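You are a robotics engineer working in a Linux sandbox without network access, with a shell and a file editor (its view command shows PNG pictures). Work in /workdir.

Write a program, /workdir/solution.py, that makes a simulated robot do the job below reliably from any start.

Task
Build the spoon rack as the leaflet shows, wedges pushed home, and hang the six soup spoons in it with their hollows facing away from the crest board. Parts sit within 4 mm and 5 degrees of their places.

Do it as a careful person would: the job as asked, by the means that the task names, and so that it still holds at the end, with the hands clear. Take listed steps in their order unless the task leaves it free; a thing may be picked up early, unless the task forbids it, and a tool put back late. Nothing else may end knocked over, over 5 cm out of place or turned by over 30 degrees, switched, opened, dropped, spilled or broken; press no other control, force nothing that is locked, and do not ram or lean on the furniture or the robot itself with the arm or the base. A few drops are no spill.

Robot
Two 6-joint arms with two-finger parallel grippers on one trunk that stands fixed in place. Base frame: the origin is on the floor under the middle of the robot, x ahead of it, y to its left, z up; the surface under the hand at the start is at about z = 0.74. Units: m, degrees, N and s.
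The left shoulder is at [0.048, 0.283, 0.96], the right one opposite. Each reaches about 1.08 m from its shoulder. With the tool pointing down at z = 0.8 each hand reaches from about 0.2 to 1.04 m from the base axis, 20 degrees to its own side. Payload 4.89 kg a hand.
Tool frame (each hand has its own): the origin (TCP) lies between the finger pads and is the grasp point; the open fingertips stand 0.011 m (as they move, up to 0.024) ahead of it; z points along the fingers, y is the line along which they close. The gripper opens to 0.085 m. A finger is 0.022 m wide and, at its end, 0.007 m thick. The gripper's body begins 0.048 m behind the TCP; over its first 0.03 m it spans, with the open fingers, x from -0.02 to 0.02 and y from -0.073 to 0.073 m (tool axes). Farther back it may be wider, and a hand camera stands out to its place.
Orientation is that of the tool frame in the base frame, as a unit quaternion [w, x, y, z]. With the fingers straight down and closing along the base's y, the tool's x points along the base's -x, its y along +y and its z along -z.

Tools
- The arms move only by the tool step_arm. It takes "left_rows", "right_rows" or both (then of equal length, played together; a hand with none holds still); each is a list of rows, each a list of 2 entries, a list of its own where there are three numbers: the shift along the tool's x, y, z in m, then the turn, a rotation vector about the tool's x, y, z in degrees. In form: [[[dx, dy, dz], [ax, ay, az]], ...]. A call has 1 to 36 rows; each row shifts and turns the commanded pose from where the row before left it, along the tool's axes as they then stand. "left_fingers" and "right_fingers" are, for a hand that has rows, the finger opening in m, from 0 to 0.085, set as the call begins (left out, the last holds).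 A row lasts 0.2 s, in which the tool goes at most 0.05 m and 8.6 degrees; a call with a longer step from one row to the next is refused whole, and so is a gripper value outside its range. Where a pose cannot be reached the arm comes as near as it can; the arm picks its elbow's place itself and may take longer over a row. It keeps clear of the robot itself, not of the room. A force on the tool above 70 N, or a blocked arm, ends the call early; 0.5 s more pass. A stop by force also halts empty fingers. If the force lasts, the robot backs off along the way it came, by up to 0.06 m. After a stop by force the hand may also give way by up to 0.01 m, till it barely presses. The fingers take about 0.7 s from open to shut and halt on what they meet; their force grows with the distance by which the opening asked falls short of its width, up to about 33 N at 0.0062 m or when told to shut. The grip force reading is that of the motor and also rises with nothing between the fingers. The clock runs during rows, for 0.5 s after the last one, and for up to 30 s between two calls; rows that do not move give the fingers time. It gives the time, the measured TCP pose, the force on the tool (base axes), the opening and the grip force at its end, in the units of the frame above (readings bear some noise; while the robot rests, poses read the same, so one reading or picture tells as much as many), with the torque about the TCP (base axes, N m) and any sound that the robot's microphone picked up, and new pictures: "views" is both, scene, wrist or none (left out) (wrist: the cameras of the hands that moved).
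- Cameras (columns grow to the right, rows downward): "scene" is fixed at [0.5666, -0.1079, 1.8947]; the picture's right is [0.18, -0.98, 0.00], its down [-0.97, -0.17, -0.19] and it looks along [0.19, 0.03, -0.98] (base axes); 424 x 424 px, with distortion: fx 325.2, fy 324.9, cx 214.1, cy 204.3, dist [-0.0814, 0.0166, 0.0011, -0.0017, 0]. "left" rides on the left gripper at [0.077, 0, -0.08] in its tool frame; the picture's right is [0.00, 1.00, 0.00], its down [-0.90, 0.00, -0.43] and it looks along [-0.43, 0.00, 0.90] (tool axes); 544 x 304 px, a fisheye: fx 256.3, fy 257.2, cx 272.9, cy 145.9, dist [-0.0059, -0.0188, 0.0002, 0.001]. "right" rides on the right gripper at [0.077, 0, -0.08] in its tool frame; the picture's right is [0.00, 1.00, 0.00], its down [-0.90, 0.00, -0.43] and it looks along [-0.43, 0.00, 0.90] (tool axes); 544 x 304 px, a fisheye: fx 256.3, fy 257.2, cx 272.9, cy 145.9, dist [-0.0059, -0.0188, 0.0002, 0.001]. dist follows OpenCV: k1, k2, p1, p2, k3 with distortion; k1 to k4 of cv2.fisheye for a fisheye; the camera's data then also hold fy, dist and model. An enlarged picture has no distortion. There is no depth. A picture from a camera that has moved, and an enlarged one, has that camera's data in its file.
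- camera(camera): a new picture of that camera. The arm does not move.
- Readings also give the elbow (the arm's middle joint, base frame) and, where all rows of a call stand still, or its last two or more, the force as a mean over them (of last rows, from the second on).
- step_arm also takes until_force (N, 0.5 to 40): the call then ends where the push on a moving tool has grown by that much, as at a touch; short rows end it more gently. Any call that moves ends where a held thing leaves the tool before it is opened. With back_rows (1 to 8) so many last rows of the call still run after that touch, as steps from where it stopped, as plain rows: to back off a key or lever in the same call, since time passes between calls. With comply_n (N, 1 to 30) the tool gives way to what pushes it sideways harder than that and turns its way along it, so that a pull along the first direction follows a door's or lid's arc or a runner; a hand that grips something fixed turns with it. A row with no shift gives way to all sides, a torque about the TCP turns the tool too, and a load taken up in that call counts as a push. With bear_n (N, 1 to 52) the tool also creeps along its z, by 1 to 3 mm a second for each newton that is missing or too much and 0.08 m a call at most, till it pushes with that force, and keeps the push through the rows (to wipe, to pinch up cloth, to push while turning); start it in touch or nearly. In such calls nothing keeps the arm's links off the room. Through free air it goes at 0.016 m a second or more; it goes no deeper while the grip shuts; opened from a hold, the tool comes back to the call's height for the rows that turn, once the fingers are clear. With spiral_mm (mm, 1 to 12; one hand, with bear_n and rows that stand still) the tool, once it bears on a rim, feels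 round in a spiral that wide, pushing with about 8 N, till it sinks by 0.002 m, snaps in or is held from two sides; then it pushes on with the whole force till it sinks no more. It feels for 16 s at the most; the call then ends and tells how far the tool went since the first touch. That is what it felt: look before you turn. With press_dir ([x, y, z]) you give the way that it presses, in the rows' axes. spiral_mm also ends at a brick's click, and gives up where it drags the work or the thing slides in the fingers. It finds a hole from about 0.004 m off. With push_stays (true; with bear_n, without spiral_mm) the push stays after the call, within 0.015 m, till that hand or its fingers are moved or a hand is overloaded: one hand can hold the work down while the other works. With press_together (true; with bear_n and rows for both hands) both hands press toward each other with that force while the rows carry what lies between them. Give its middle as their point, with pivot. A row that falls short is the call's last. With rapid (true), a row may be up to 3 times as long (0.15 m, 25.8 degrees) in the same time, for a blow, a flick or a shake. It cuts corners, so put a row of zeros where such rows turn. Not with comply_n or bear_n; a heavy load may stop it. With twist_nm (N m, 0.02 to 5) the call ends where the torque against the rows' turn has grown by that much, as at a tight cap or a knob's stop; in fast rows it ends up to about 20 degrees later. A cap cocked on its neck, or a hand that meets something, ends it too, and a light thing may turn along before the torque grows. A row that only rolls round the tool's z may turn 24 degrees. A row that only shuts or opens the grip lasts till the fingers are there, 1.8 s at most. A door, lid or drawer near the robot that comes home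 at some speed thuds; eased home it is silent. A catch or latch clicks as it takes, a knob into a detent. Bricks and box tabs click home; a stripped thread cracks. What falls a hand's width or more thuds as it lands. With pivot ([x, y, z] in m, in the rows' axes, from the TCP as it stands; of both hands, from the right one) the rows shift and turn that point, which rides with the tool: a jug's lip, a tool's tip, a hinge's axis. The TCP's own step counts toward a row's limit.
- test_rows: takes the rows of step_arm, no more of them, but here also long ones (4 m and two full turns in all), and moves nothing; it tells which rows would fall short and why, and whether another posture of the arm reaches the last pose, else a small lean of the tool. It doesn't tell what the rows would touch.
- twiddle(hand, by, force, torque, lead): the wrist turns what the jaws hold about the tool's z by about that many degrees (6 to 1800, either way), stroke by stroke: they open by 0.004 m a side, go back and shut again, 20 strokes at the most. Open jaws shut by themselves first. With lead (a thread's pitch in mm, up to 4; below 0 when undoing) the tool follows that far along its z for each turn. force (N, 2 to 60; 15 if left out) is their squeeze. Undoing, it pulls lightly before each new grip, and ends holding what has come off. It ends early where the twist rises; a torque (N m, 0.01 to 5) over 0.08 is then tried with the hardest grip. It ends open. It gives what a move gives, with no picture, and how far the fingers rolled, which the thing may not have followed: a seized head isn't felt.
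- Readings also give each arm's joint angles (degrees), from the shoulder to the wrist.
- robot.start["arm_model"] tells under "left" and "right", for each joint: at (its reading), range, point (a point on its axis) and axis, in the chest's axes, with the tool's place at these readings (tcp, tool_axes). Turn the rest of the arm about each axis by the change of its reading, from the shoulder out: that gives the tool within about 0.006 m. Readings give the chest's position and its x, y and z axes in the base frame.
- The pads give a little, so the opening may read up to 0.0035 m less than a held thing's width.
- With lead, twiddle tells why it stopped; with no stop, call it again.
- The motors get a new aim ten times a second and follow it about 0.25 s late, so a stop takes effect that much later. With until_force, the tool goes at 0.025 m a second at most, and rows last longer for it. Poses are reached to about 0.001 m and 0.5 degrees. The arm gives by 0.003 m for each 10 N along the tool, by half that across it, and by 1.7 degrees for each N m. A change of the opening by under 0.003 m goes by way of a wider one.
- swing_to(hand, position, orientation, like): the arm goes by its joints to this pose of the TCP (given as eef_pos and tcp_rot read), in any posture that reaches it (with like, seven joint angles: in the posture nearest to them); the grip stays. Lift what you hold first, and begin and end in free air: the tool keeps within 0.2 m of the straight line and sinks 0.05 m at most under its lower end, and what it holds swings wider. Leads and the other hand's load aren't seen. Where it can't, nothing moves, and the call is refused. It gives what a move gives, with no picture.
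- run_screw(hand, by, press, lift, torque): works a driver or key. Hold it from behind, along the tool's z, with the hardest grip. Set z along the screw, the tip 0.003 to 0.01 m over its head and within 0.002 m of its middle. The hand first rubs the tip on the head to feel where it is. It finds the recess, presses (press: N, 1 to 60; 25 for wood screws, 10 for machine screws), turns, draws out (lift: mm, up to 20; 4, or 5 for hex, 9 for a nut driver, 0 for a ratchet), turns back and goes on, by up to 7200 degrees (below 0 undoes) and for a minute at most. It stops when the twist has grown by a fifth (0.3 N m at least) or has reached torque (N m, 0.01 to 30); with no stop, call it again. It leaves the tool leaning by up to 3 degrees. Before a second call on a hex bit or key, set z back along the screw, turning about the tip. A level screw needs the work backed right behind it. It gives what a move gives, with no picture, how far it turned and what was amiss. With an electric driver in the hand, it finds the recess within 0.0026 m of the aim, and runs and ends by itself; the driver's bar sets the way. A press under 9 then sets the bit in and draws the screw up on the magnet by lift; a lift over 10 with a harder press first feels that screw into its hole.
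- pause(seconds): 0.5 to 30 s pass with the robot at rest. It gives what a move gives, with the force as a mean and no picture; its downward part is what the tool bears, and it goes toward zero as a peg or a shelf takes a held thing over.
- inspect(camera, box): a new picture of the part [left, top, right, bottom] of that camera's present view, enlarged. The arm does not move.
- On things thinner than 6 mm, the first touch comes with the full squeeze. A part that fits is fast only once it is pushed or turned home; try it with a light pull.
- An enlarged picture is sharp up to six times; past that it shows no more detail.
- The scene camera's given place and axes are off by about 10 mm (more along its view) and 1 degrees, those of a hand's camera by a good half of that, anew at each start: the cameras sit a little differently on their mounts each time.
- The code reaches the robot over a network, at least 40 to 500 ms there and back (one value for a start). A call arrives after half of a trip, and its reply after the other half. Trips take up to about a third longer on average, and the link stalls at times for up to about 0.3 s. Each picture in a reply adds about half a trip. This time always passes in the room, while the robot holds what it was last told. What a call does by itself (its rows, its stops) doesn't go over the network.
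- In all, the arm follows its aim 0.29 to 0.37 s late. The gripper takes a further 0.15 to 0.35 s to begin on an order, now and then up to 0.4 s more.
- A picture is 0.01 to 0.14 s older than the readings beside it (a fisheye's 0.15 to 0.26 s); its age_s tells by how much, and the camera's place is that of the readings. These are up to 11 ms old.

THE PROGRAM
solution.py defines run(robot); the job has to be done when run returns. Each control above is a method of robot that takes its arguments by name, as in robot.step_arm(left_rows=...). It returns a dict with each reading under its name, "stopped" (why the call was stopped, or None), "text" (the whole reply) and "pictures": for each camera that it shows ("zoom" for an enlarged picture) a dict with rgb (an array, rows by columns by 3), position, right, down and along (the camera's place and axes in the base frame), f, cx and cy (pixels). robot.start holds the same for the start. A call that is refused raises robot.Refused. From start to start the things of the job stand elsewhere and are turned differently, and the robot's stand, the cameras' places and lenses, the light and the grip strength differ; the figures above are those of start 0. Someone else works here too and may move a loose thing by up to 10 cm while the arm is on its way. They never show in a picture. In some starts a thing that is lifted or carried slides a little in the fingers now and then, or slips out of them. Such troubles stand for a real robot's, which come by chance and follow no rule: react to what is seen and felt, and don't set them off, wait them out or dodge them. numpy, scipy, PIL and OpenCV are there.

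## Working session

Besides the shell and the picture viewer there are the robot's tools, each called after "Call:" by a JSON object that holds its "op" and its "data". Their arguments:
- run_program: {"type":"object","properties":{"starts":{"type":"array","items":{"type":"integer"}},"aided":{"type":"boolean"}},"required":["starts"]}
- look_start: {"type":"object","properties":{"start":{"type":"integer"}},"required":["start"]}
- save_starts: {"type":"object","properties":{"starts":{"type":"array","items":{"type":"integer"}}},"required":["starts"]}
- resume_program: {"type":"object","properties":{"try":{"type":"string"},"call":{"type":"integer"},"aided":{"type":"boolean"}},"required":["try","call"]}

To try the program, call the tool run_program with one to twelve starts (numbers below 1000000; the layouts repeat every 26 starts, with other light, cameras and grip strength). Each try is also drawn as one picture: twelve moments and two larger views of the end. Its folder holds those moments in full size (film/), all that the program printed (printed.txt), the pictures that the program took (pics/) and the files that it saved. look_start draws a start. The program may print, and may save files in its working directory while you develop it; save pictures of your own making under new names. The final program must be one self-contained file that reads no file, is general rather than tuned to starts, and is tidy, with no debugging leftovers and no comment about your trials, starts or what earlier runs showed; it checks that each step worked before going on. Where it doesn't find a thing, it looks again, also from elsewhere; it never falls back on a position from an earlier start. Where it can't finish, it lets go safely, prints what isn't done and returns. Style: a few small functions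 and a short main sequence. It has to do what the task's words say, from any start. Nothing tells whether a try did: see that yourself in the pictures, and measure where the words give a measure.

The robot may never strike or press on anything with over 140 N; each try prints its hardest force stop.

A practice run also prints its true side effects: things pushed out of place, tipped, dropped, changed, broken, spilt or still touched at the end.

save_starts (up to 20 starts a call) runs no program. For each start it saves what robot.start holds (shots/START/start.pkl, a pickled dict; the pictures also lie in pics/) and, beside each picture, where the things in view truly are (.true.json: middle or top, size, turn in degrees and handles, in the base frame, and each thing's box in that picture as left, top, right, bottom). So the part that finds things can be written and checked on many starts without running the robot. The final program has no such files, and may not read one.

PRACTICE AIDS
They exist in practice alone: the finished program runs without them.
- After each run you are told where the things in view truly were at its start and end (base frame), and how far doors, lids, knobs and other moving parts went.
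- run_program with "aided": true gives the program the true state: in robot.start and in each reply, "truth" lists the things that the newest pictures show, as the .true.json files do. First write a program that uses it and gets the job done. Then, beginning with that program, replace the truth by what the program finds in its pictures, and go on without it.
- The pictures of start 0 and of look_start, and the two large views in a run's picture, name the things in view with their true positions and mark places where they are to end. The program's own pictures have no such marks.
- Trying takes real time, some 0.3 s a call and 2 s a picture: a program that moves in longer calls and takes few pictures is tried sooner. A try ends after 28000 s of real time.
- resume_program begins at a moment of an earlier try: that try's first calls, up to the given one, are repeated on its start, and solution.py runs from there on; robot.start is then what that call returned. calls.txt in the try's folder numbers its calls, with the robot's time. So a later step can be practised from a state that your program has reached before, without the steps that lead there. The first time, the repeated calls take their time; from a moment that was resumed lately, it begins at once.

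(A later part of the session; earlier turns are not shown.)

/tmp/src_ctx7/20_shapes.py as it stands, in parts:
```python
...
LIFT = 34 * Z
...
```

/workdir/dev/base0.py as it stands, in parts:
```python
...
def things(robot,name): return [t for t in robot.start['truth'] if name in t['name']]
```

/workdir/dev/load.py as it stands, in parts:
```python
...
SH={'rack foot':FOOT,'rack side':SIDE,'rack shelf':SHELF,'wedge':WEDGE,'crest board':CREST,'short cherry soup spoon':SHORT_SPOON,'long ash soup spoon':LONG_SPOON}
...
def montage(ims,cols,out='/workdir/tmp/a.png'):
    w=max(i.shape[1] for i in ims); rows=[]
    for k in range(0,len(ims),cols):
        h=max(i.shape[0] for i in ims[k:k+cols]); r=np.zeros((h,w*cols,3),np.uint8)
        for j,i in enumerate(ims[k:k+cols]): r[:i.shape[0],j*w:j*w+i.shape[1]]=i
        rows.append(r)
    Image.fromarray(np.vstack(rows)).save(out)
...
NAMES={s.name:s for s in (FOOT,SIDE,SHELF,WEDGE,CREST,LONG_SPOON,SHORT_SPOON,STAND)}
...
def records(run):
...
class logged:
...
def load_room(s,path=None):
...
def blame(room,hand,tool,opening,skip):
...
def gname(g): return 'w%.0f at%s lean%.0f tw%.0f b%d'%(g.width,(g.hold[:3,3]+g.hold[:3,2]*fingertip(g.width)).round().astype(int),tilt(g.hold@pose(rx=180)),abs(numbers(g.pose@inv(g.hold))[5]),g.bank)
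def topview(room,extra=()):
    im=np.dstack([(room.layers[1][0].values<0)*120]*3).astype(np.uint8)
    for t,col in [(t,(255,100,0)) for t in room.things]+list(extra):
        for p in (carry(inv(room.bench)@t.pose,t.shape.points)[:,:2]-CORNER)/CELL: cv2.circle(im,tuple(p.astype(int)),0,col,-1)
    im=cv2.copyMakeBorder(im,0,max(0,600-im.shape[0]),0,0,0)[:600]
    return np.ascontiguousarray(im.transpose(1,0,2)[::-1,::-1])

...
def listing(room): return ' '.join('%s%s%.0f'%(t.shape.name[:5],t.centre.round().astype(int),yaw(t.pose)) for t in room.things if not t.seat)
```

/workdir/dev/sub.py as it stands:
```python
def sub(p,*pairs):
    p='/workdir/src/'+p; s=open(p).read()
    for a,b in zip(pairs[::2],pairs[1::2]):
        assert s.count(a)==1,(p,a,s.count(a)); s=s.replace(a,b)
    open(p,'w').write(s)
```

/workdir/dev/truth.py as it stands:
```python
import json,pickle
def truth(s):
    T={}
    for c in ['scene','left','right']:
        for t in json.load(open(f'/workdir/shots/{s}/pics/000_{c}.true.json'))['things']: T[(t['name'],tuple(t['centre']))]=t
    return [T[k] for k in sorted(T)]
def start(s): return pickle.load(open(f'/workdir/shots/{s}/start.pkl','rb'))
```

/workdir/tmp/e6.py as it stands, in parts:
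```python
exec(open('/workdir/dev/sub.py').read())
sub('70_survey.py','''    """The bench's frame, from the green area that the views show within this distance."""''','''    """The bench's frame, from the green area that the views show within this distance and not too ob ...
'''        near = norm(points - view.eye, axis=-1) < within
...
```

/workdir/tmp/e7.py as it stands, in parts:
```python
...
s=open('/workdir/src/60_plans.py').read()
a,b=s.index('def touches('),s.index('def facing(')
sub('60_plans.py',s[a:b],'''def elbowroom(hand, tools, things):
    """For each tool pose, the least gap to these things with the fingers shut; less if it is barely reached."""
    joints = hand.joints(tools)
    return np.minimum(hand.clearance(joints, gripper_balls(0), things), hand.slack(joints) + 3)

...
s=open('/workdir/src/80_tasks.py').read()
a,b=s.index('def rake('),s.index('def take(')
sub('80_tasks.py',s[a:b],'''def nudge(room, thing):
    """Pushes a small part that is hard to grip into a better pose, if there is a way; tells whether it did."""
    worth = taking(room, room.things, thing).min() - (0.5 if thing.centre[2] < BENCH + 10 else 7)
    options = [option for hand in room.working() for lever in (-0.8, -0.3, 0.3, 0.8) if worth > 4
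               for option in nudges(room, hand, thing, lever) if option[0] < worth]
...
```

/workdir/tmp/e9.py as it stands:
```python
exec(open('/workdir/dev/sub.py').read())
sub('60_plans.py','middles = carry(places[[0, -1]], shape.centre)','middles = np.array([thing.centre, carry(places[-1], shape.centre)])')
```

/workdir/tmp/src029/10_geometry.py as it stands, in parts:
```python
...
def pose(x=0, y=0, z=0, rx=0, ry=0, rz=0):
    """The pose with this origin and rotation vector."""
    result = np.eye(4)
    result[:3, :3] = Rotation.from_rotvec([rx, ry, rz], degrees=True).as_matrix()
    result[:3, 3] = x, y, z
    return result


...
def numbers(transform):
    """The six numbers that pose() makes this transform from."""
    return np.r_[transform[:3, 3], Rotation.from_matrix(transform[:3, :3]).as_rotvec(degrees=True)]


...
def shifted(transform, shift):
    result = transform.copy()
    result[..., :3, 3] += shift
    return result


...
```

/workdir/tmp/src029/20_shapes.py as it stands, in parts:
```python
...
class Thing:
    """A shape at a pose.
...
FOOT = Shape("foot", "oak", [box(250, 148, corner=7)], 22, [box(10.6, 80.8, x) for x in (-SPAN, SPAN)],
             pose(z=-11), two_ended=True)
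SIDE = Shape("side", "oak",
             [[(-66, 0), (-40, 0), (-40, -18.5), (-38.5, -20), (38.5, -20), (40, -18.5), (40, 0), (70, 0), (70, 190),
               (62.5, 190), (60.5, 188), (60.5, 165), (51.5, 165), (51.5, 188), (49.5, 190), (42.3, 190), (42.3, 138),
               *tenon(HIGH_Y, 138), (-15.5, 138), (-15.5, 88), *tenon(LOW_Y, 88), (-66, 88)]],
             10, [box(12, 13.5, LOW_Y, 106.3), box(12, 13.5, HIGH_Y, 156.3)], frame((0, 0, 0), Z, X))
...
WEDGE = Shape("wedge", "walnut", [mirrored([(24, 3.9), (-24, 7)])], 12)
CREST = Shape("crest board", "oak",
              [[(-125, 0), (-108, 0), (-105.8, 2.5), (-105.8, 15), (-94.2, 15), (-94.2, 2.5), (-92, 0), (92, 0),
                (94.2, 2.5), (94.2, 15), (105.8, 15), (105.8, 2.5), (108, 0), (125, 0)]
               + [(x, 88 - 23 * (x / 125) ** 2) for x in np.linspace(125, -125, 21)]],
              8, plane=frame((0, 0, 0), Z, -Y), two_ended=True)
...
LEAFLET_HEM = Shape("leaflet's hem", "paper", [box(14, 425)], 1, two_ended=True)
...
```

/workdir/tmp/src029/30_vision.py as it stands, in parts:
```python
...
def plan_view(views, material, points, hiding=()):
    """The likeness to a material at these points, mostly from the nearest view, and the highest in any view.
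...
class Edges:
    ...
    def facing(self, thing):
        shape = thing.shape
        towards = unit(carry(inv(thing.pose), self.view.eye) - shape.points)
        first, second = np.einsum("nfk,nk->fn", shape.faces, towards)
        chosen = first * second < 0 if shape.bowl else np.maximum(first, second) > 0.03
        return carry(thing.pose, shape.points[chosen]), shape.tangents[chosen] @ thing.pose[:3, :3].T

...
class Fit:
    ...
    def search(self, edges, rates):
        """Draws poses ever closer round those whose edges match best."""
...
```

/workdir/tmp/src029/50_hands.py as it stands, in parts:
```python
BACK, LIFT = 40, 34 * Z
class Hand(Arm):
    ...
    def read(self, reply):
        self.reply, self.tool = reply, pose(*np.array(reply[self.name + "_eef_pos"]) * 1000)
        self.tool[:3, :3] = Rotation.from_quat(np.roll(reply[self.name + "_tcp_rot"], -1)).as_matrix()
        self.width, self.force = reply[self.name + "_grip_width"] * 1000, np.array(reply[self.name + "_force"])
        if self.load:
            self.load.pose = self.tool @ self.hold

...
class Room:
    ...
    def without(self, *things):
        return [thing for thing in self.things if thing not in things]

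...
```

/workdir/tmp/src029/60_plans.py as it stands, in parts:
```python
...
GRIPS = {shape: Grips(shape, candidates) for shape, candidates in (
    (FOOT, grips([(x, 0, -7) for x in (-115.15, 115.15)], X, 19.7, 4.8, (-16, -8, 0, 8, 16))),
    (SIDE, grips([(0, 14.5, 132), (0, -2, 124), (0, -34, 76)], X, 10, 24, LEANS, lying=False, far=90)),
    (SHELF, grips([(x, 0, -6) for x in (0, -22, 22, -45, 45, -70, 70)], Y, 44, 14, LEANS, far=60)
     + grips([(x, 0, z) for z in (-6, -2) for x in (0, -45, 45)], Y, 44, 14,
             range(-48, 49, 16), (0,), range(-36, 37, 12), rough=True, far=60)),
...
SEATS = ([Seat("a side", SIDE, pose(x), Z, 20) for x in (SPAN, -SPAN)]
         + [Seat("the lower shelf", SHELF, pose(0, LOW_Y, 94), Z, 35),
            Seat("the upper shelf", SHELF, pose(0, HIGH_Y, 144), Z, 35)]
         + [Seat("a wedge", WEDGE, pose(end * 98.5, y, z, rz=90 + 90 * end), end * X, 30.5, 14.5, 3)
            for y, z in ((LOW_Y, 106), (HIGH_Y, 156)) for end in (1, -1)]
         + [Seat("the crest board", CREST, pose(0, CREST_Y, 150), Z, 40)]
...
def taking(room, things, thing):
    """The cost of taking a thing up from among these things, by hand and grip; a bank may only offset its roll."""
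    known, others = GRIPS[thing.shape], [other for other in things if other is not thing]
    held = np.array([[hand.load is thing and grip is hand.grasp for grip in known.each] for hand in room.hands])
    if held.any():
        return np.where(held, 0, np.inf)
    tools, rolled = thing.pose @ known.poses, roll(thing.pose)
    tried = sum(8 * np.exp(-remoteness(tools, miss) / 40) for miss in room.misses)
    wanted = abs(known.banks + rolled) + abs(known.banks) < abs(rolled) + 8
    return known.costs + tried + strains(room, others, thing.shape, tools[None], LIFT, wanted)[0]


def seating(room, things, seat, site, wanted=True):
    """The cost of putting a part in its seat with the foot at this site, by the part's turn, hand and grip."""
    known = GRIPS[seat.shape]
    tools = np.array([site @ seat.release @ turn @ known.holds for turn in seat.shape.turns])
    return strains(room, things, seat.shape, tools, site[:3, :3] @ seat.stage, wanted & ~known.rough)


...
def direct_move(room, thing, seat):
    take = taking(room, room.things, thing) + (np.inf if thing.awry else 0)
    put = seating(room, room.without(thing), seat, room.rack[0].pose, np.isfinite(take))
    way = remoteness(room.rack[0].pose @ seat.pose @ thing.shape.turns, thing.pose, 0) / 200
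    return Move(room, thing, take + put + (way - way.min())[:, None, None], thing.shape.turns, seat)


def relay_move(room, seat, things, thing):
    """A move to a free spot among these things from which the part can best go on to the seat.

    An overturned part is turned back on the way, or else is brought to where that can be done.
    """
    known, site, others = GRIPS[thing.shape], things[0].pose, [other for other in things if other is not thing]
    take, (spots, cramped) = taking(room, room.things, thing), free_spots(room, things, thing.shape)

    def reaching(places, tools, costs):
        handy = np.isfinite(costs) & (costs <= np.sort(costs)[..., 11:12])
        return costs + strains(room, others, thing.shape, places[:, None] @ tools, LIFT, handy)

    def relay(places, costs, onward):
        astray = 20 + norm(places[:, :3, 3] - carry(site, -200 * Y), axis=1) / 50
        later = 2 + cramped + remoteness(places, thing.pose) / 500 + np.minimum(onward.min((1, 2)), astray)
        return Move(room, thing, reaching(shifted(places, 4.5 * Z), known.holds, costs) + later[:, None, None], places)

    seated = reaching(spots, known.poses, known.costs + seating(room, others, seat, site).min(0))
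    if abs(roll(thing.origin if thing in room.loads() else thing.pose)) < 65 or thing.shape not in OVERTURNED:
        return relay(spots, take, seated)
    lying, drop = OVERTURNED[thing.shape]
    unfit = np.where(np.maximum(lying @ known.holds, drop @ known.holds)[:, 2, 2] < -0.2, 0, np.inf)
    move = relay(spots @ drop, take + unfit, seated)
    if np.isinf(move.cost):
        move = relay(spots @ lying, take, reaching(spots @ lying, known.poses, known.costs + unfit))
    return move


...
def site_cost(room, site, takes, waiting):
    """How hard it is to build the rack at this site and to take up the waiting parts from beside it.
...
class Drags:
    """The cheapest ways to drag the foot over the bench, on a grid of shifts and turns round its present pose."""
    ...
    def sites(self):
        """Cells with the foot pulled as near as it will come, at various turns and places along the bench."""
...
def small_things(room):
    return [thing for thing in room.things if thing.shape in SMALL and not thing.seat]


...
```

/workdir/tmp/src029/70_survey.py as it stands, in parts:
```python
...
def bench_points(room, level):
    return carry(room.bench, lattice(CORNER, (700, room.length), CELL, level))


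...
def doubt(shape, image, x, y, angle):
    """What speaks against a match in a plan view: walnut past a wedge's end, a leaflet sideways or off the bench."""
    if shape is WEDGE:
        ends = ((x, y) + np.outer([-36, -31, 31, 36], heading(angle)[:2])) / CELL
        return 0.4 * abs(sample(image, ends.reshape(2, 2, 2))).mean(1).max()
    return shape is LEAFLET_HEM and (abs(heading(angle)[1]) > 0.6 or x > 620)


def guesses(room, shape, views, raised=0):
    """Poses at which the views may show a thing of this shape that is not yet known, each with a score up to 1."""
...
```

```bash
cd /workdir && grep -nE "^==|!!| - (grasp|nudge|locate|drag)" runs/029_start163/log.txt | sed -n 1,24p | cut -c1-160; echo; grep -nE "^==|!!| - (grasp|nudge|locate|drag)" runs/029_start159/log.txt | sed -n 1,62p | cut -c1-160
```

```text
23:== place_foot  #39 cpu24
24:== build  #39 cpu30
25:== fill 0 a side #39 cpu30
26: - locate side [886.3 180.5 852. ] #39 cpu30
31: - grasp side right w10 at[  0   8 116] lean50 tw0 bank0 cam[ 0. -1.] cost 0.8 to seat #43 cpu30
63:== fill 1 a side #64 cpu31
64: - locate side [886.7 260.1 852. ] #64 cpu31
70: - grasp side left w10 at[  0  19 120] lean20 tw0 bank0 cam[ 0. -1.] cost 0.2 to seat #69 cpu32
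103:== fill 2 the lower shelf #91 cpu33
104: - locate shelf [763.  -58.1 759.4] #91 cpu33
124: - grasp shelf left w44 at[19  0  0] lean30 tw0 bank0 cam[1. 0.] cost 0.5 to seat #95 cpu35
161:== fill 3 the upper shelf #117 cpu37
162: - locate shelf [688.5 -52.5 759.5] #117 cpu37
182: - grasp shelf left w44 at[ 0  0 -3] lean10 tw0 bank0 cam[-1.  0.] cost 30.9 to [697.5 359.3  90.7] #121 cpu40
198: - locate shelf [697.5 359.3 746. ] #132 cpu40
219: - grasp shelf left w44 at[22  0 -3] lean10 tw0 bank0 cam[-1.  0.] cost 37.2 to [973.3 481.1  -2.4] #136 cpu43
236: - locate shelf [973.3 481.1 746. ] #147 cpu43
257: - grasp shelf left w44 at[22  0 -3] lean10 tw0 bank0 cam[-1.  0.] cost 36.9 to [697.5 359.3  90.7] #151 cpu46
274: - locate shelf [697.5 359.3 746. ] #162 cpu46
295: - grasp shelf left w44 at[22  0 -3] lean10 tw0 bank0 cam[-1.  0.] cost 43.2 to [973.3 481.1  -2.4] #166 cpu49
312:!! TROUBLE the upper shelf could not be brought to its place
313:== review  #177 cpu49
327:== build  #198 cpu68
350:== fill 3 the upper shelf #202 cpu70

23:== place_foot  #38 cpu25
24: - locate short cherry spoon [ 901.8 -198.5  749. ] #38 cpu38
42:!! NUDGED short cherry spoon [ 940.8 -191.6 -170.5] -> [ 940.4 -187.4 -177.9]
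43: - locate short cherry spoon [ 900.3 -188.9  746. ] #49 cpu42
54: - grasp short cherry spoon right w24 at[34  0 -5] lean0 tw0 bank0 cam[ 1. -0.] cost 31.4 to [671.2 111.4  97.1] #53 cpu44
71: - drag  #64 cpu45
72: - locate foot [844.  -26.5 751. ] #64 cpu45
92: - grasp foot right w20 at[115   1  -3] lean16 tw0 bank0 cam[ 0. -1.] cost 0.1 to [828.  -66.5 -92.9] #68 cpu47
108: - locate foot [828.5 -65.6 751.6] #81 cpu47
128:== build  #85 cpu61
129:== fill 0 a side #85 cpu61
130: - locate side [812.5 168.5 852. ] #85 cpu61
136: - grasp side left w10 at[  0  21 121] lean30 tw0 bank0 cam[ 0. -1.] cost 0.3 to seat #90 cpu62
170:== fill 1 a side #113 cpu63
171: - locate side [832.8 246.1 852. ] #113 cpu63
176: - grasp side left w10 at[  0  17 119] lean10 tw0 bank0 cam[ 0. -1.] cost 0.0 to seat #117 cpu63
286:== fill 2 the lower shelf #197 cpu65
287: - locate shelf [713.5 -52.  759.7] #197 cpu66
308: - grasp shelf right w44 at[ 0  0 -5] lean0 tw0 bank0 cam[-1.  0.] cost 0.0 to seat #202 cpu68
346:== fill 3 the upper shelf #225 cpu70
347: - locate shelf [627.2 -44.7 760.5] #225 cpu70
367: - grasp shelf right w44 at[ 0  0 -3] lean10 tw0 bank0 cam[-1.  0.] cost 0.0 to seat #229 cpu72
439:== review  #258 cpu76
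452:== build  #278 cpu94
481:== fill 4 a wedge #282 cpu95
482: - locate wedge [715.3 154.7 746.1] #282 cpu96
501:!! NUDGED wedge [714.9 155.7  96.5] -> [718.8 155.4  75.5]
502: - locate wedge [718.8 155.4 746. ] #297 cpu105
510:!! TROUBLE the wedge is not where it was
511:== review  #301 cpu106
522:== build  #318 cpu132
563:== fill 4 a wedge #326 cpu136
564: - locate wedge [618.8 262.4 745.8] #326 cpu136
572: - grasp wedge right w13 at[-15   0   3] lean40 tw0 bank0 cam[-1.  0.] cost 0.7 to seat #330 cpu137
612:== fill 5 a wedge #355 cpu139
613: - locate wedge [710.7 421.3 746.3] #355 cpu139
622: - grasp wedge left w13 at[-15   0   3] lean40 tw0 bank0 cam[ 1. -0.] cost 0.8 to seat #360 cpu140
664:== fill 6 a wedge #387 cpu141
665: - locate wedge [1065.8   80.6  746.3] #387 cpu142
673: - grasp wedge left w48 at[0 6 3] lean45 tw8 bank0 cam[ 0. -1.] cost 6.6 to [ 721.2  274.3 -108. ] #392 cpu143
690: - locate wedge [721.2 274.3 746. ] #403 cpu145
698: - grasp wedge left w13 at[-20   0  -4] lean0 tw0 bank0 cam[-1.  0.] cost 5.2 to [ 651.8  301.3 -134.3] #407 cpu148
715: - locate wedge [651.8 301.3 746. ] #419 cpu150
723: - grasp wedge left w13 at[-20   0  -4] lean0 tw0 bank0 cam[-1.  0.] cost 8.1 to [ 712.4  272.4 -128.8] #423 cpu152
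740: - locate wedge [712.4 272.4 746. ] #435 cpu155
748: - grasp wedge left w13 at[-20   0  -4] lean0 tw0 bank0 cam[-1.  0.] cost 11.1 to [ 651.8  301.3 -134.3] #439 cpu157
766:!! TROUBLE a wedge could not be brought to its place
767:== review  #452 cpu157
778:== build  #468 cpu180
832:== fill 6 a wedge #477 cpu183
833: - locate wedge [651.8 301.3 746. ] #477 cpu185
842: - grasp wedge left w13 at[-20   0  -4] lean0 tw0 bank0 cam[-1.  0.] cost 14.1 to [ 712.4  272.4 -128.8] #482 cpu187
862: - locate wedge [712.4 272.4 746. ] #497 cpu190
870: - grasp wedge left w13 at[-20   0  -4] lean0 tw0 bank0 cam[-1.  0.] cost 17.1 to [ 651.8  301.3 -134.3] #501 cpu193
887: - locate wedge [651.8 301.3 746. ] #513 cpu196
895: - grasp wedge left w13 at[-20   0  -4] lean0 tw0 bank0 cam[-1.  0.] cost 20.1 to [ 712.4  272.4 -128.8] #517 cpu198
911: - locate wedge [712.4 272.4 746. ] #528 cpu201
919: - grasp wedge left w13 at[-20   0  -4] lean0 tw0 bank0 cam[-1.  0.] cost 23.1 to [ 651.8  301.3 -134.3] #532 cpu204
935:!! TROUBLE a wedge could not be brought to its place
936:== review  #543 cpu204
947:== build  #559 cpu233
995:== fill 6 a wedge #566 cpu236
```

```bash
cd /workdir && export OMP_NUM_THREADS=1 OPENBLAS_NUM_THREADS=1 && cat > tmp/w8.py <<'E'
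exec(open('/workdir/dev/load.py').read())
ims=[]
for r in ('029_start163','022_start111'):
    room=load_room(7,f'runs/{r}/room.pkl'); print(listing(room), numbers(room.bench), room.length)
    room.rack[0].pose = facing(room, room.rack[0].pose)
    takes = {shape: np.max([taking(room, room.things, thing) for thing in room.things if thing.shape is shape], 0) for shape in (SIDE, CREST)}
    print({s.name:t.min(1) for s,t in takes.items()})
    d=Drags(room); S=d.sites(); print(len(S), np.isfinite(d.costs).sum())
    print([(numbers(d.places[c])[[0,1,5]].round(),round(site_cost(room,facing(room,d.places[c]),takes,[]),1)) for c in S[:8]])
    ims.append(topview(room))
montage(ims,2)
room=load_room(3,'runs/029_start159/room_review468.pkl'); print(listing(room))
seat=SEATS[6]; w=min((t for t in small_things(room) if t.shape is WEDGE),key=lambda t:norm(t.centre-(651,301,746)))
put=seating(room,room.without(w),seat,room.rack[0].pose); print(put.min((0,2)), [(h,gname(GRIPS[WEDGE].each[g]),put[0,h,g].round(1)) for h,g in np.argwhere(np.isfinite(put.min(0)))])
print(direct_move(room,w,seat).cost, relay_move(room,seat,room.things,w).cost)
E
python tmp/w8.py; sed -n 690,698p runs/029_start159/log.txt | cut -c1-200
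```

```text
foot[945 -22 751]93 stand[884 260 754]-90 side[886 260 852]-90 side[886 180 852]-90 crest[884 340 791]0 leafl[519  16 865]-180 shelf[763 -58 759]86 shelf[688 -53 760]86 long [ 743 -416  761]-180 long [ 743 -338  761]-180 long [ 742 -260  761]-180 short[ 937 -346  760]-171 short[ 926 -242  760]-179 short[ 796 -519  747]-27 spoon[ 926 -320  743]91 rest'[ 926 -320  747]91 spoon[ 747 -338  743]90 rest'[ 747 -338  747]90 wedge[927 412 746]156 wedge[1066   82  746]-127 wedge[820  50 746]85 wedge[773 227 746]104 [ 640. -565.  740.    0.    0.    0.] 1147
{'side': array([0.03,  inf]), 'crest board': array([0.19,  inf])}
150 11555
[(array([873., -62., -95.]), np.float64(inf)), (array([873., -52., -95.]), np.float64(inf)), (array([881., -32., -95.]), np.float64(inf)), (array([881., -62., -99.]), np.float64(inf)), (array([881., -52., -99.]), np.float64(inf)), (array([881., -62., -91.]), np.float64(inf)), (array([881., -42., -91.]), np.float64(inf)), (array([881., -12., -95.]), np.float64(inf))]
foot[945 -23 751]93 stand[885 260 753]-90 side[887 260 852]-90 side[887 180 852]-90 crest[885 340 791]0 leafl[1190 -247  865]2 shelf[764 -58 760]86 shelf[689 -53 760]86 long [ 744 -416  759]-180 long [ 743 -338  761]-180 long [ 743 -260  760]-180 short[ 927 -242  760]-179 short[ 938 -346  759]-172 short[ 797 -519  745]-27 spoon[ 927 -320  743]91 rest'[ 927 -320  747]91 spoon[ 748 -337  743]90 rest'[ 748 -337  747]90 wedge[927 412 748]157 wedge[773 227 746]103 wedge[1066   82  746]-127 wedge[820  50 746]85 [ 640. -565.  740.    0.    0.    0.] 1131
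{'side': array([0.03,  inf]), 'crest board': array([0.19,  inf])}
105 2426
[(array([873., -63., -95.]), np.float64(inf)), (array([881., -43., -95.]), np.float64(inf)), (array([881., -33., -95.]), np.float64(inf)), (array([881., -13., -95.]), np.float64(inf)), (array([881., -63., -99.]), np.float64(inf)), (array([881., -53., -99.]), np.float64(inf)), (array([881., -43., -91.]), np.float64(23.4)), (array([881., -63., -91.]), np.float64(31.1))]
stand[831 245 753]-105 crest[852 323 791]-15 leafl[1157 -282  865]1 long [ 816 -505  752]15 long [ 709 -418  761]180 long [ 677 -232  760]180 short[ 729 -325  756]170 short[ 959 -311  749]100 short[666 151 746]97 wedge[652 301 746]-134 foot[830 -64 751]-94 spoon[ 890 -342  743]90 rest'[ 890 -342  747]90 spoon[ 714 -341  743]90 rest'[ 714 -341  747]90 wedge[738 153 746]-98
[inf  0.] [(np.int64(1), 'w13 at[-20   0  -4] lean0 tw0 b0', np.float64(0.0)), (np.int64(1), 'w13 at[-20   0  -4] lean0 tw0 b0', np.float64(0.0)), (np.int64(1), 'w13 at[-20   0  -2] lean10 tw0 b0', np.float64(0.0)), (np.int64(1), 'w13 at[-20   0  -2] lean10 tw0 b0', np.float64(0.0)), (np.int64(1), 'w13 at[-18   0   0] lean20 tw0 b0', np.float64(0.0)), (np.int64(1), 'w13 at[-18   0   0] lean20 tw0 b0', np.float64(0.0)), (np.int64(1), 'w13 at[-17   0   2] lean30 tw0 b0', np.float64(0.0)), (np.int64(1), 'w13 at[-17   0   2] lean30 tw0 b0', np.float64(0.0)), (np.int64(1), 'w13 at[-15   0   3] lean40 tw0 b0', np.float64(0.0)), (np.int64(1), 'w13 at[-15   0   3] lean40 tw0 b0', np.float64(0.0)), (np.int64(1), 'w13 at[-12   0   4] lean50 tw0 b0', np.float64(0.8)), (np.int64(1), 'w13 at[-12   0   4] lean50 tw0 b0', np.float64(0.8))]
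inf 2.136023776814754
 - locate wedge [721.2 274.3 746. ] #403 cpu145
     l #404 t1001 n20   at [717.6 308.9 797.5] err [-0.5  2.  -0.5] 0.2 F [-0.5  0.3  0.3] w70.8   
     l #406 t1005 n11   at [715.6 274.3 805.6] err [-0.8  2.  -1.6] 0.2 F [-0.1  0.3  1.3] w70.8   
   fit wedge [107, 108] sup 0.80 seen 136 [-1.1  1.6  0.4  0.2 -0.3 -7.8] TRUE-belief [ 1.   0.1 -0.4] yaw -0.2 tilt 0/0 
   fit wedge [107, 108] sup 0.44 seen 136 [-0.9  0.4 -2.5  0.1 -2.4  4.1] TRUE-belief [0.2 0.6 0.1] yaw -5.6 tilt 0/90 
   fit wedge [107, 108] sup 0.51 seen 139 [ 1.9 -1.8  0.5 -0.5  0.5 -0.5] TRUE-belief [ 0.6 -0.6 -0.5] yaw -7.4 tilt 0/1 
   fit wedge [107, 108] sup 0.48 seen 138 [ 1.   1.7  2.1  0.1 -2.5  4.4] TRUE-belief [ 0.5  0.2 -1.1] yaw -5.5 tilt 0/90 
   fit wedge [107, 108] sup 0.84 seen 136 [-0.   0.2  0.  -0.   0.  -0.2] TRUE-belief [ 1.  -0.1 -0. ] yaw -0.0 tilt 0/0 
 - grasp wedge left w13 at[-20   0  -4] lean0 tw0 bank0 cam[-1.  0.] cost 5.2 to [ 651.8  301.3 -134.3] #407 cpu148
```

View /workdir/tmp/a.png

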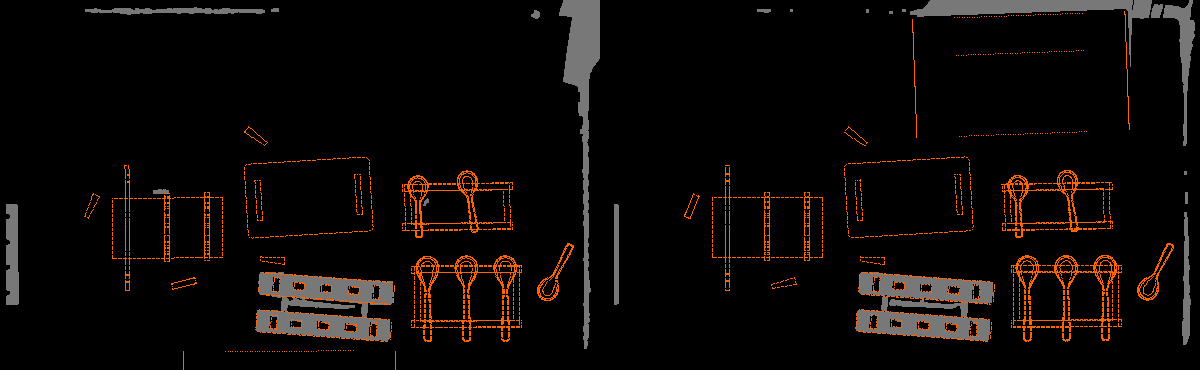

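```bash
cd /workdir && export OMP_NUM_THREADS=1 OPENBLAS_NUM_THREADS=1 && grep -n -B1 -A3 "LEAFLET" src/20_shapes.py; grep -n -A24 "^def matches" src/30_vision.py; cat > tmp/w9.py <<'E'
exec(open('/workdir/dev/load.py').read())
room=load_room(3,'runs/029_start159/room_review468.pkl')
seat=SEATS[6]; w=min((t for t in small_things(room) if t.shape is WEDGE),key=lambda t:norm(t.centre-(651,301,746)))
G=GRIPS[WEDGE]; h=room.hands[1]
for P in (w.pose,relay_move(room,seat,room.things,w).target):
  print(numbers(P))
  for g in G.each[:12]:
    t=P@g.pose; print(gname(g),[('%.0f %s'%blame(room,h,x,g.opening,[w])) for x in (shifted(t,4*Z),t@pose(z=-BACK),shifted(t,LIFT))])
ims=[]
for r in ('029_start163','029_start162'):
    V=logged(r); vs=V[2:9]
    for v in vs: v.lens.error=np.zeros(7)
    room=load_room(7,f'runs/{r}/room.pkl'); room.things=room.things[:5]; room.length=1400
    im=plan_view(vs,'paper',bench_points(room,1),room.things)[0]
    print([(round(s,2),numbers(inv(room.bench)@p)[[0,1,5]].round()) for s,p in guesses(room,LEAFLET_HEM,vs)[:6]])
    ims+=[np.uint8(np.dstack([np.clip(im,0,1)*255,np.clip(im,0,1)*255,(im<0)*120])).transpose(1,0,2)[::-1,::-1], vs[1].picture['rgb'], vs[3].picture['rgb']]
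montage(ims,3)
E
python tmp/w9.py
```

```text
152-         for gauge in (79, 109.5)}
153:LEAFLET = Shape("leaflet", "paper", [[(-7, 0), (230, 0), (155, 249)]], 425, plane=frame((0, 0, 0), Z, -Y))
154:LEAFLET_HEM = Shape("leaflet's hem", "paper", [box(14, 425)], 1, two_ended=True)
155-FOOTPRINTS = {shape: Shape("footprint", "oak", [box(*size)], 1, two_ended=True)
156-              for shape, size in ((SIDE, (12, 130)), (CREST, (250, 10)))}
157-SPOONS = (LONG_SPOON, SHORT_SPOON)
--
163-GROUPS = {STAND: [(STAND, pose()), (SIDE, pose()), (SIDE, pose(x=80)), (CREST, pose(x=-80, z=-20, rz=90))],
164:          LEAFLET_HEM: [(LEAFLET, pose())], **{base: [(base, pose()), (RESTS[base], pose(z=4))] for base in RESTS},
165-          FOOTPRINTS[SIDE]: [(SIDE, pose(z=19.5))], FOOTPRINTS[CREST]: [(CREST, pose(z=-0.5))]}
166-
167-
111:def matches(shape, image, cell):
112-    """Places in a plan view where the shape's outline fits, the best first: the score up to 1, x, y and angle."""
113-    half = int((shape.radius + 12) / cell)
114-    points = lattice((-half * cell,) * 2, ((half + 0.5) * cell,) * 2, cell, 0)
115-    middle, image = (shape.low + shape.high) / 2, np.pad(np.where(image < 0, 0.3, image), half)
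116-    best, angles = -1.0, 0.0
117-    for angle in np.arange(0, 360 / len(shape.turns), 7.5 if shape.radius < 40 else 4):
118-        away = shape.field(carry(pose(*middle, rz=-angle), points))
119-        inside, border = away < 0, (away > 1.5) & (away < 11)
120-        template = inside / inside.sum() - border / border.sum()
121-        score = cv2.matchTemplate(np.float32(image), np.float32(template), cv2.TM_CCORR)
122-        best, angles = np.maximum(score, best), np.where(score > best, angle, angles)
123-    peaks = np.argwhere((best == ndimage.maximum_filter(best, int(22 / cell))) & (best > 0.25))
124-    return sorted([(best[row, column], column * cell, row * cell, angles[row, column]) for row, column in peaks])[::-1]
125-
126-
127-class Edges:
128-    """The edges of some things that a view should show, and how the picture changes across each."""
129-
130-    def __init__(self, view, things, others, reach):
131-        self.view, self.offsets = view, np.arange(-reach, reach + 0.1, 0.5)
132-        points, tangents = np.concatenate([self.facing(thing) for thing in things], 1)
133-        shown = sample(view.usable, view.pixels(points)[None])[0] > 0.9 if len(points) else np.zeros(0, bool)
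134-        for other in others + [thing for thing in things if not thing.shape.bowl]:
135-            shown[shown] = ~other.hides(points[shown], view.eye)
[ 651.8   301.27  746.     -0.     -0.   -134.35]
w13 at[-20   0  -4] lean0 tw0 b0 ['-116 reach j2=-8', '-117 reach j2=-9', '-117 reach j2=-9']
w13 at[-20   0  -4] lean0 tw0 b0 ['-116 reach j2=-8', '-117 reach j2=-9', '-117 reach j2=-9']
w13 at[-20   0  -2] lean10 tw0 b0 ['-131 reach j2=-23', '-134 reach j2=-26', '-131 reach j2=-23']
w13 at[-20   0  -2] lean10 tw0 b0 ['-131 reach j2=-23', '-134 reach j2=-26', '-131 reach j2=-23']
w13 at[-18   0   0] lean20 tw0 b0 ['-146 reach j2=-38', '-151 reach j2=-43', '-147 reach j2=-39']
w13 at[-18   0   0] lean20 tw0 b0 ['-146 reach j2=-38', '-151 reach j2=-43', '-147 reach j2=-39']
w13 at[-17   0   2] lean30 tw0 b0 ['-162 reach j2=-54', '-170 reach j2=-62', '-163 reach j2=-55']
w13 at[-17   0   2] lean30 tw0 b0 ['-162 reach j2=-54', '-170 reach j2=-62', '-163 reach j2=-55']
w13 at[-15   0   3] lean40 tw0 b0 ['-177 reach j2=-69', '-187 reach j2=-79', '-178 reach j2=-70']
w13 at[-15   0   3] lean40 tw0 b0 ['-177 reach j2=-69', '-187 reach j2=-79', '-178 reach j2=-70']
w13 at[-12   0   4] lean50 tw0 b0 ['-193 reach j2=-85', '-205 reach j2=-97', '-193 reach j2=-85']
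w13 at[-12   0   4] lean50 tw0 b0 ['-193 reach j2=-85', '-205 reach j2=-97', '-193 reach j2=-85']
[ 712.41  272.44  746.     -0.     -0.   -128.84]
w13 at[-20   0  -4] lean0 tw0 b0 ['-121 reach j2=-13', '-122 reach j2=-14', '-122 reach j2=-14']
w13 at[-20   0  -4] lean0 tw0 b0 ['-121 reach j2=-13', '-122 reach j2=-14', '-122 reach j2=-14']
w13 at[-20   0  -2] lean10 tw0 b0 ['-136 reach j2=-28', '-139 reach j2=-31', '-137 reach j2=-29']
w13 at[-20   0  -2] lean10 tw0 b0 ['-136 reach j2=-28', '-139 reach j2=-31', '-137 reach j2=-29']
w13 at[-18   0   0] lean20 tw0 b0 ['-152 reach j2=-44', '-158 reach j2=-50', '-153 reach j2=-45']
w13 at[-18   0   0] lean20 tw0 b0 ['-152 reach j2=-44', '-158 reach j2=-50', '-153 reach j2=-45']
w13 at[-17   0   2] lean30 tw0 b0 ['-168 reach j2=-60', '-176 reach j2=-68', '-169 reach j2=-61']
w13 at[-17   0   2] lean30 tw0 b0 ['-168 reach j2=-60', '-176 reach j2=-68', '-169 reach j2=-61']
w13 at[-15   0   3] lean40 tw0 b0 ['-184 reach j2=-76', '-194 reach j2=-86', '-185 reach j2=-77']
w13 at[-15   0   3] lean40 tw0 b0 ['-184 reach j2=-76', '-194 reach j2=-86', '-185 reach j2=-77']
w13 at[-12   0   4] lean50 tw0 b0 ['-199 reach j2=-91', '-212 reach j2=-104', '-200 reach j2=-92']
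w13 at[-12   0   4] lean50 tw0 b0 ['-199 reach j2=-91', '-212 reach j2=-104', '-200 reach j2=-92']
[(np.float32(0.36), array([450., 318.,   0.])), (np.float32(0.35), array([-32., 566.,   0.])), (np.float32(0.33), array([-32., 432.,   0.])), (np.float32(0.33), array([-32., 416.,   0.])), (np.float32(0.33), array([-32., 770.,   0.])), (np.float32(0.31), array([-32., 384.,   0.]))]
[(np.float32(0.53), array([416., 350.,   0.])), (np.float32(0.52), array([-32., 332.,   0.])), (np.float32(0.5), array([-32., 434.,   0.])), (np.float32(0.49), array([-32., 392.,   0.])), (np.float32(0.46), array([-32., 490.,   0.])), (np.float32(0.44), array([-32., 172.,   0.]))]
```

View /workdir/tmp/a.png

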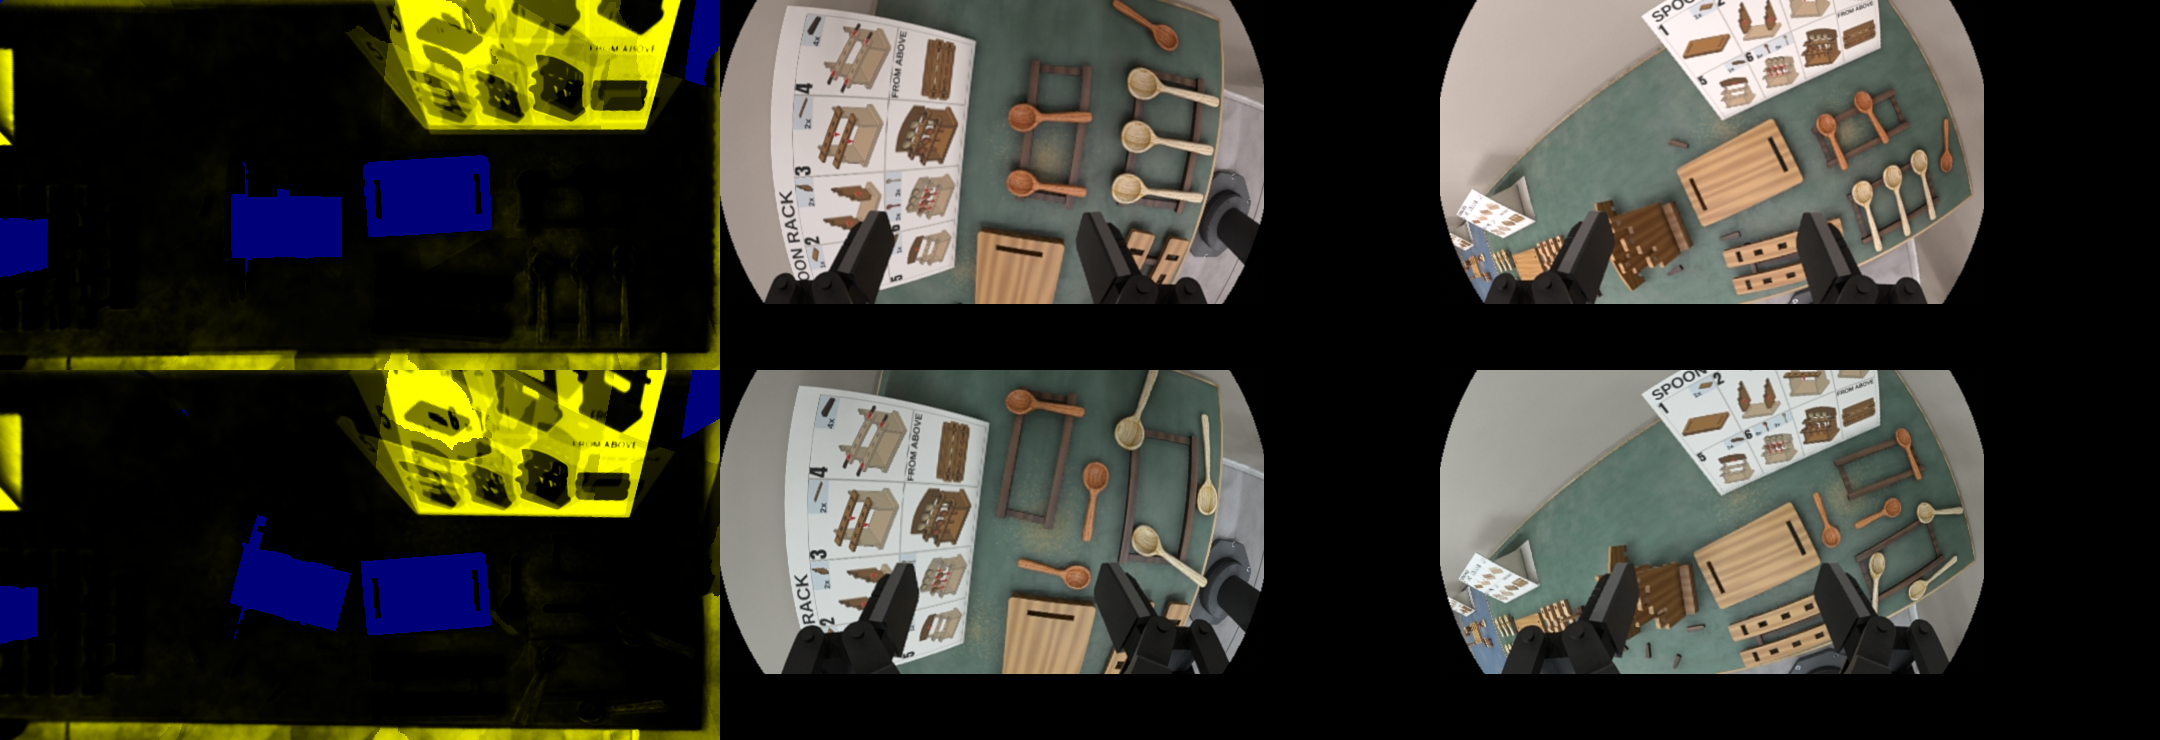

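```bash
cd /workdir && export OMP_NUM_THREADS=1 OPENBLAS_NUM_THREADS=1 && cat > tmp/e10.py <<'E'
exec(open('/workdir/dev/sub.py').read())
sub('70_survey.py','or x > 620)','or not 140 < x < 620)')
sub('60_plans.py','''    known, site, others = GRIPS[thing.shape], things[0].pose, [other for other in things if other is not thing]
''','''    known, others = GRIPS[thing.shape], [other for other in things if other is not thing]
    site = next(other.pose for other in things if other.shape is FOOT)
''')
E
python tmp/e10.py; grep -n "things\[0\]\|things\[1:\]" src/*.py | cut -c1-150; cat > tmp/w10.py <<'E'
exec(open('/workdir/dev/load.py').read())
import re
for f in sorted(glob.glob('runs/029_start*/log.txt')):
    L=open(f).read().split('\n'); R=None
    for i,l in enumerate(L):
        m=re.match(r'!! NUDGED (.*?) \[(.*?)\] -> \[(.*?)\]',l)
        if m:
            R=R or records(f[5:-8]); sh=NAMES[m[1]]; a,b=[np.array(x.split(),float) for x in (m[2],m[3])]
            idx=int(re.search(r'\[(\d+)',next(k for k in L[i:] if k.startswith('   fit')))[1])
            A,B=[Thing(sh,pose(p[0],p[1],746,rz=p[2])) for p in (a,b)]
            T=[t for t in R[idx]['truth'] if SH.get(t['name']) is sh]; t=min(T,key=lambda t:norm(np.array(t['centre'])*1000-B.centre))
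            loc=lambda p:(inv(A.pose)[:3,:3]@(p-A.centre))[:2].round()
            print(f[14:17],m[1][:5],'pred',loc(B.centre),'%.0f'%((b[2]-a[2]+180)%360-180),'true',loc(np.array(t['centre'])*1000),'%.0f'%((t['yaw']-a[2])%360-180),'tilt %.0f'%t['tilt'],L[i-2][6:140].split('at')[0][:14],L[i-2].split('F')[-1][:40])
E
python tmp/w10.py
```

```text
src/30_vision.py:177:        self.pivot = things[0].pose @ pose(*things[0].shape.centre) if pivot is None else pivot
src/70_survey.py:94:    parts, fits = [inv(things[0].pose) @ thing.pose for thing in things], []
src/70_survey.py:99:        fits[-1].merit = fits[-1].support - (0.04 * max(abs(afloat(room, things[0])) - 1.5, 0) if borne else 0)
src/70_survey.py:146:        starts = [where] if shape.bowl and shape not in room.dropped else variants(room, things[0])
src/70_survey.py:147:        near = nearest(views, things[0], 1 if shape in (FOOT, STAND, LEAFLET_HEM) else 3)
src/70_survey.py:149:        if not raised or abs(afloat(room, things[0])) < 5:
src/70_survey.py:152:        if merit > GUESSES[shape][2] and count and (shape in RESTS or not overlaps(room.things, things[0])):
src/80_tasks.py:33:        for base, rails in zip(room.things, room.things[1:]):
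154 wedge pred [ 5. 16.] -34 true [ 3. 32.] -21 tilt 0  #175 t436 n21  [-0.4 -0.8 -1.3] w0.0   
154 short pred [ 7. 32.] -26 true [ 3. 58.] -24 tilt 0  #506 t1287 n2  [-0.2  0.8 -0.2] w0.3   
155 wedge pred [ 5. 16.] -35 true [-1. 36.] -2 tilt 0  #181 t463 n21  [0.2 0.6 0.7] w0.0   
155 short pred [ 7. 32.] -26 true [ 2. 62.] -12 tilt 16  #739 t1834 n2  [1.  1.4 1.5] w0.0   
156 wedge pred [  5. -16.] 35 true [  5. -33.] 18 tilt 0  #192 t468 n15  [-0.1  0.2 -0.5] w0.0   
156 short pred [  3. -19.] 15 true [  9. -27.] 46 tilt 0  #573 t1386 n2  [-0.1 -0.6  0.3] w0.1   
157 wedge pred [ -5. -16.] -35 true [ -4. -38.] -11 tilt 0  #181 t475 n21  [ 1.3 -0.1  0.5] w0.0   
157 short pred [  7. -32.] 26 true [ 38. -19.] 63 tilt 0  #501 t1329 n2  [ 0.4 -0.7 -0.6] w0.0   
158 wedge pred [  5. -16.] 35 true [ -1. -36.] 7 tilt 0  #67 t226 n15   [-0.4  0.8  0.3] w0.0   
159 short pred [-1. -9.] -7 true [ -5. -15.] -18 tilt 0  #48 t155 n11   [ 0.5 -0.2 -0.1] w0.1   
159 wedge pred [-1. -4.] -21 true [ -2. -23.] -12 tilt 0  #296 t715 n11  [ 0.1  0.1 -1.1] w0.1   
159 long  pred [-36.  11.] -1 true [ 21. -23.] -96 tilt 90  #1125 t2996 n  [-1.1 -0.3 -1. ] w0.2   
159 short pred [0. 4.] -8 true [11. -4.] -21 tilt 0  #1250 t3383 n  [-0.1  0.2 -0.7] w0.1   
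160 wedge pred [ -5. -16.] -34 true [ -7. -29.] -30 tilt 0  #170 t440 n15  [ 0.9  1.2 -0.1] w0.0   
160 short pred [  7. -32.] 26 true [ 11. -59.] 31 tilt 0  #466 t1157 n2  [-0.6  0.2  0. ] w0.0   
161 wedge pred [-5. 16.] 35 true [-5. 29.] 26 tilt 0  #177 t461 n15  [-0.3  0.8  0.3] w0.3   
161 short pred [-0. -4.] -8 true [-1. -7.] -19 tilt 0  #521 t1309 n1  [ 0.8  0.2 -0.2] w0.3   
162 short pred [-1.  8.] 17 true [-4. 11.] 27 tilt 0  #49 t153 n21   [ 0.2 -0.8  0.2] w0.0   
162 wedge pred [ -5. -16.] -35 true [  1. -37.] 6 tilt 0  #237 t589 n21  [0.  0.3 0.6] w0.0   
164 wedge pred [  5. -16.] 35 true [  4. -40.] 16 tilt 0  #172 t427 n21  [ 0.1 -0.4 -0.2] w0.0   
164 short pred [-7. 32.] 26 true [-12.  26.] 51 tilt 0  #464 t1175 n2  [-0.3 -0.3 -0.1] w0.0   
165 wedge pred [ 5. 16.] -35 true [-1. 49.] 0 tilt 0  #178 t445 n21  [-0.4 -0.2  1.3] w0.0   
165 short pred [-3. 19.] 15 true [-10.  36.] 4 tilt 0  #486 t1238 n2  [-0.1  0.2 -0.1] w0.0   
```

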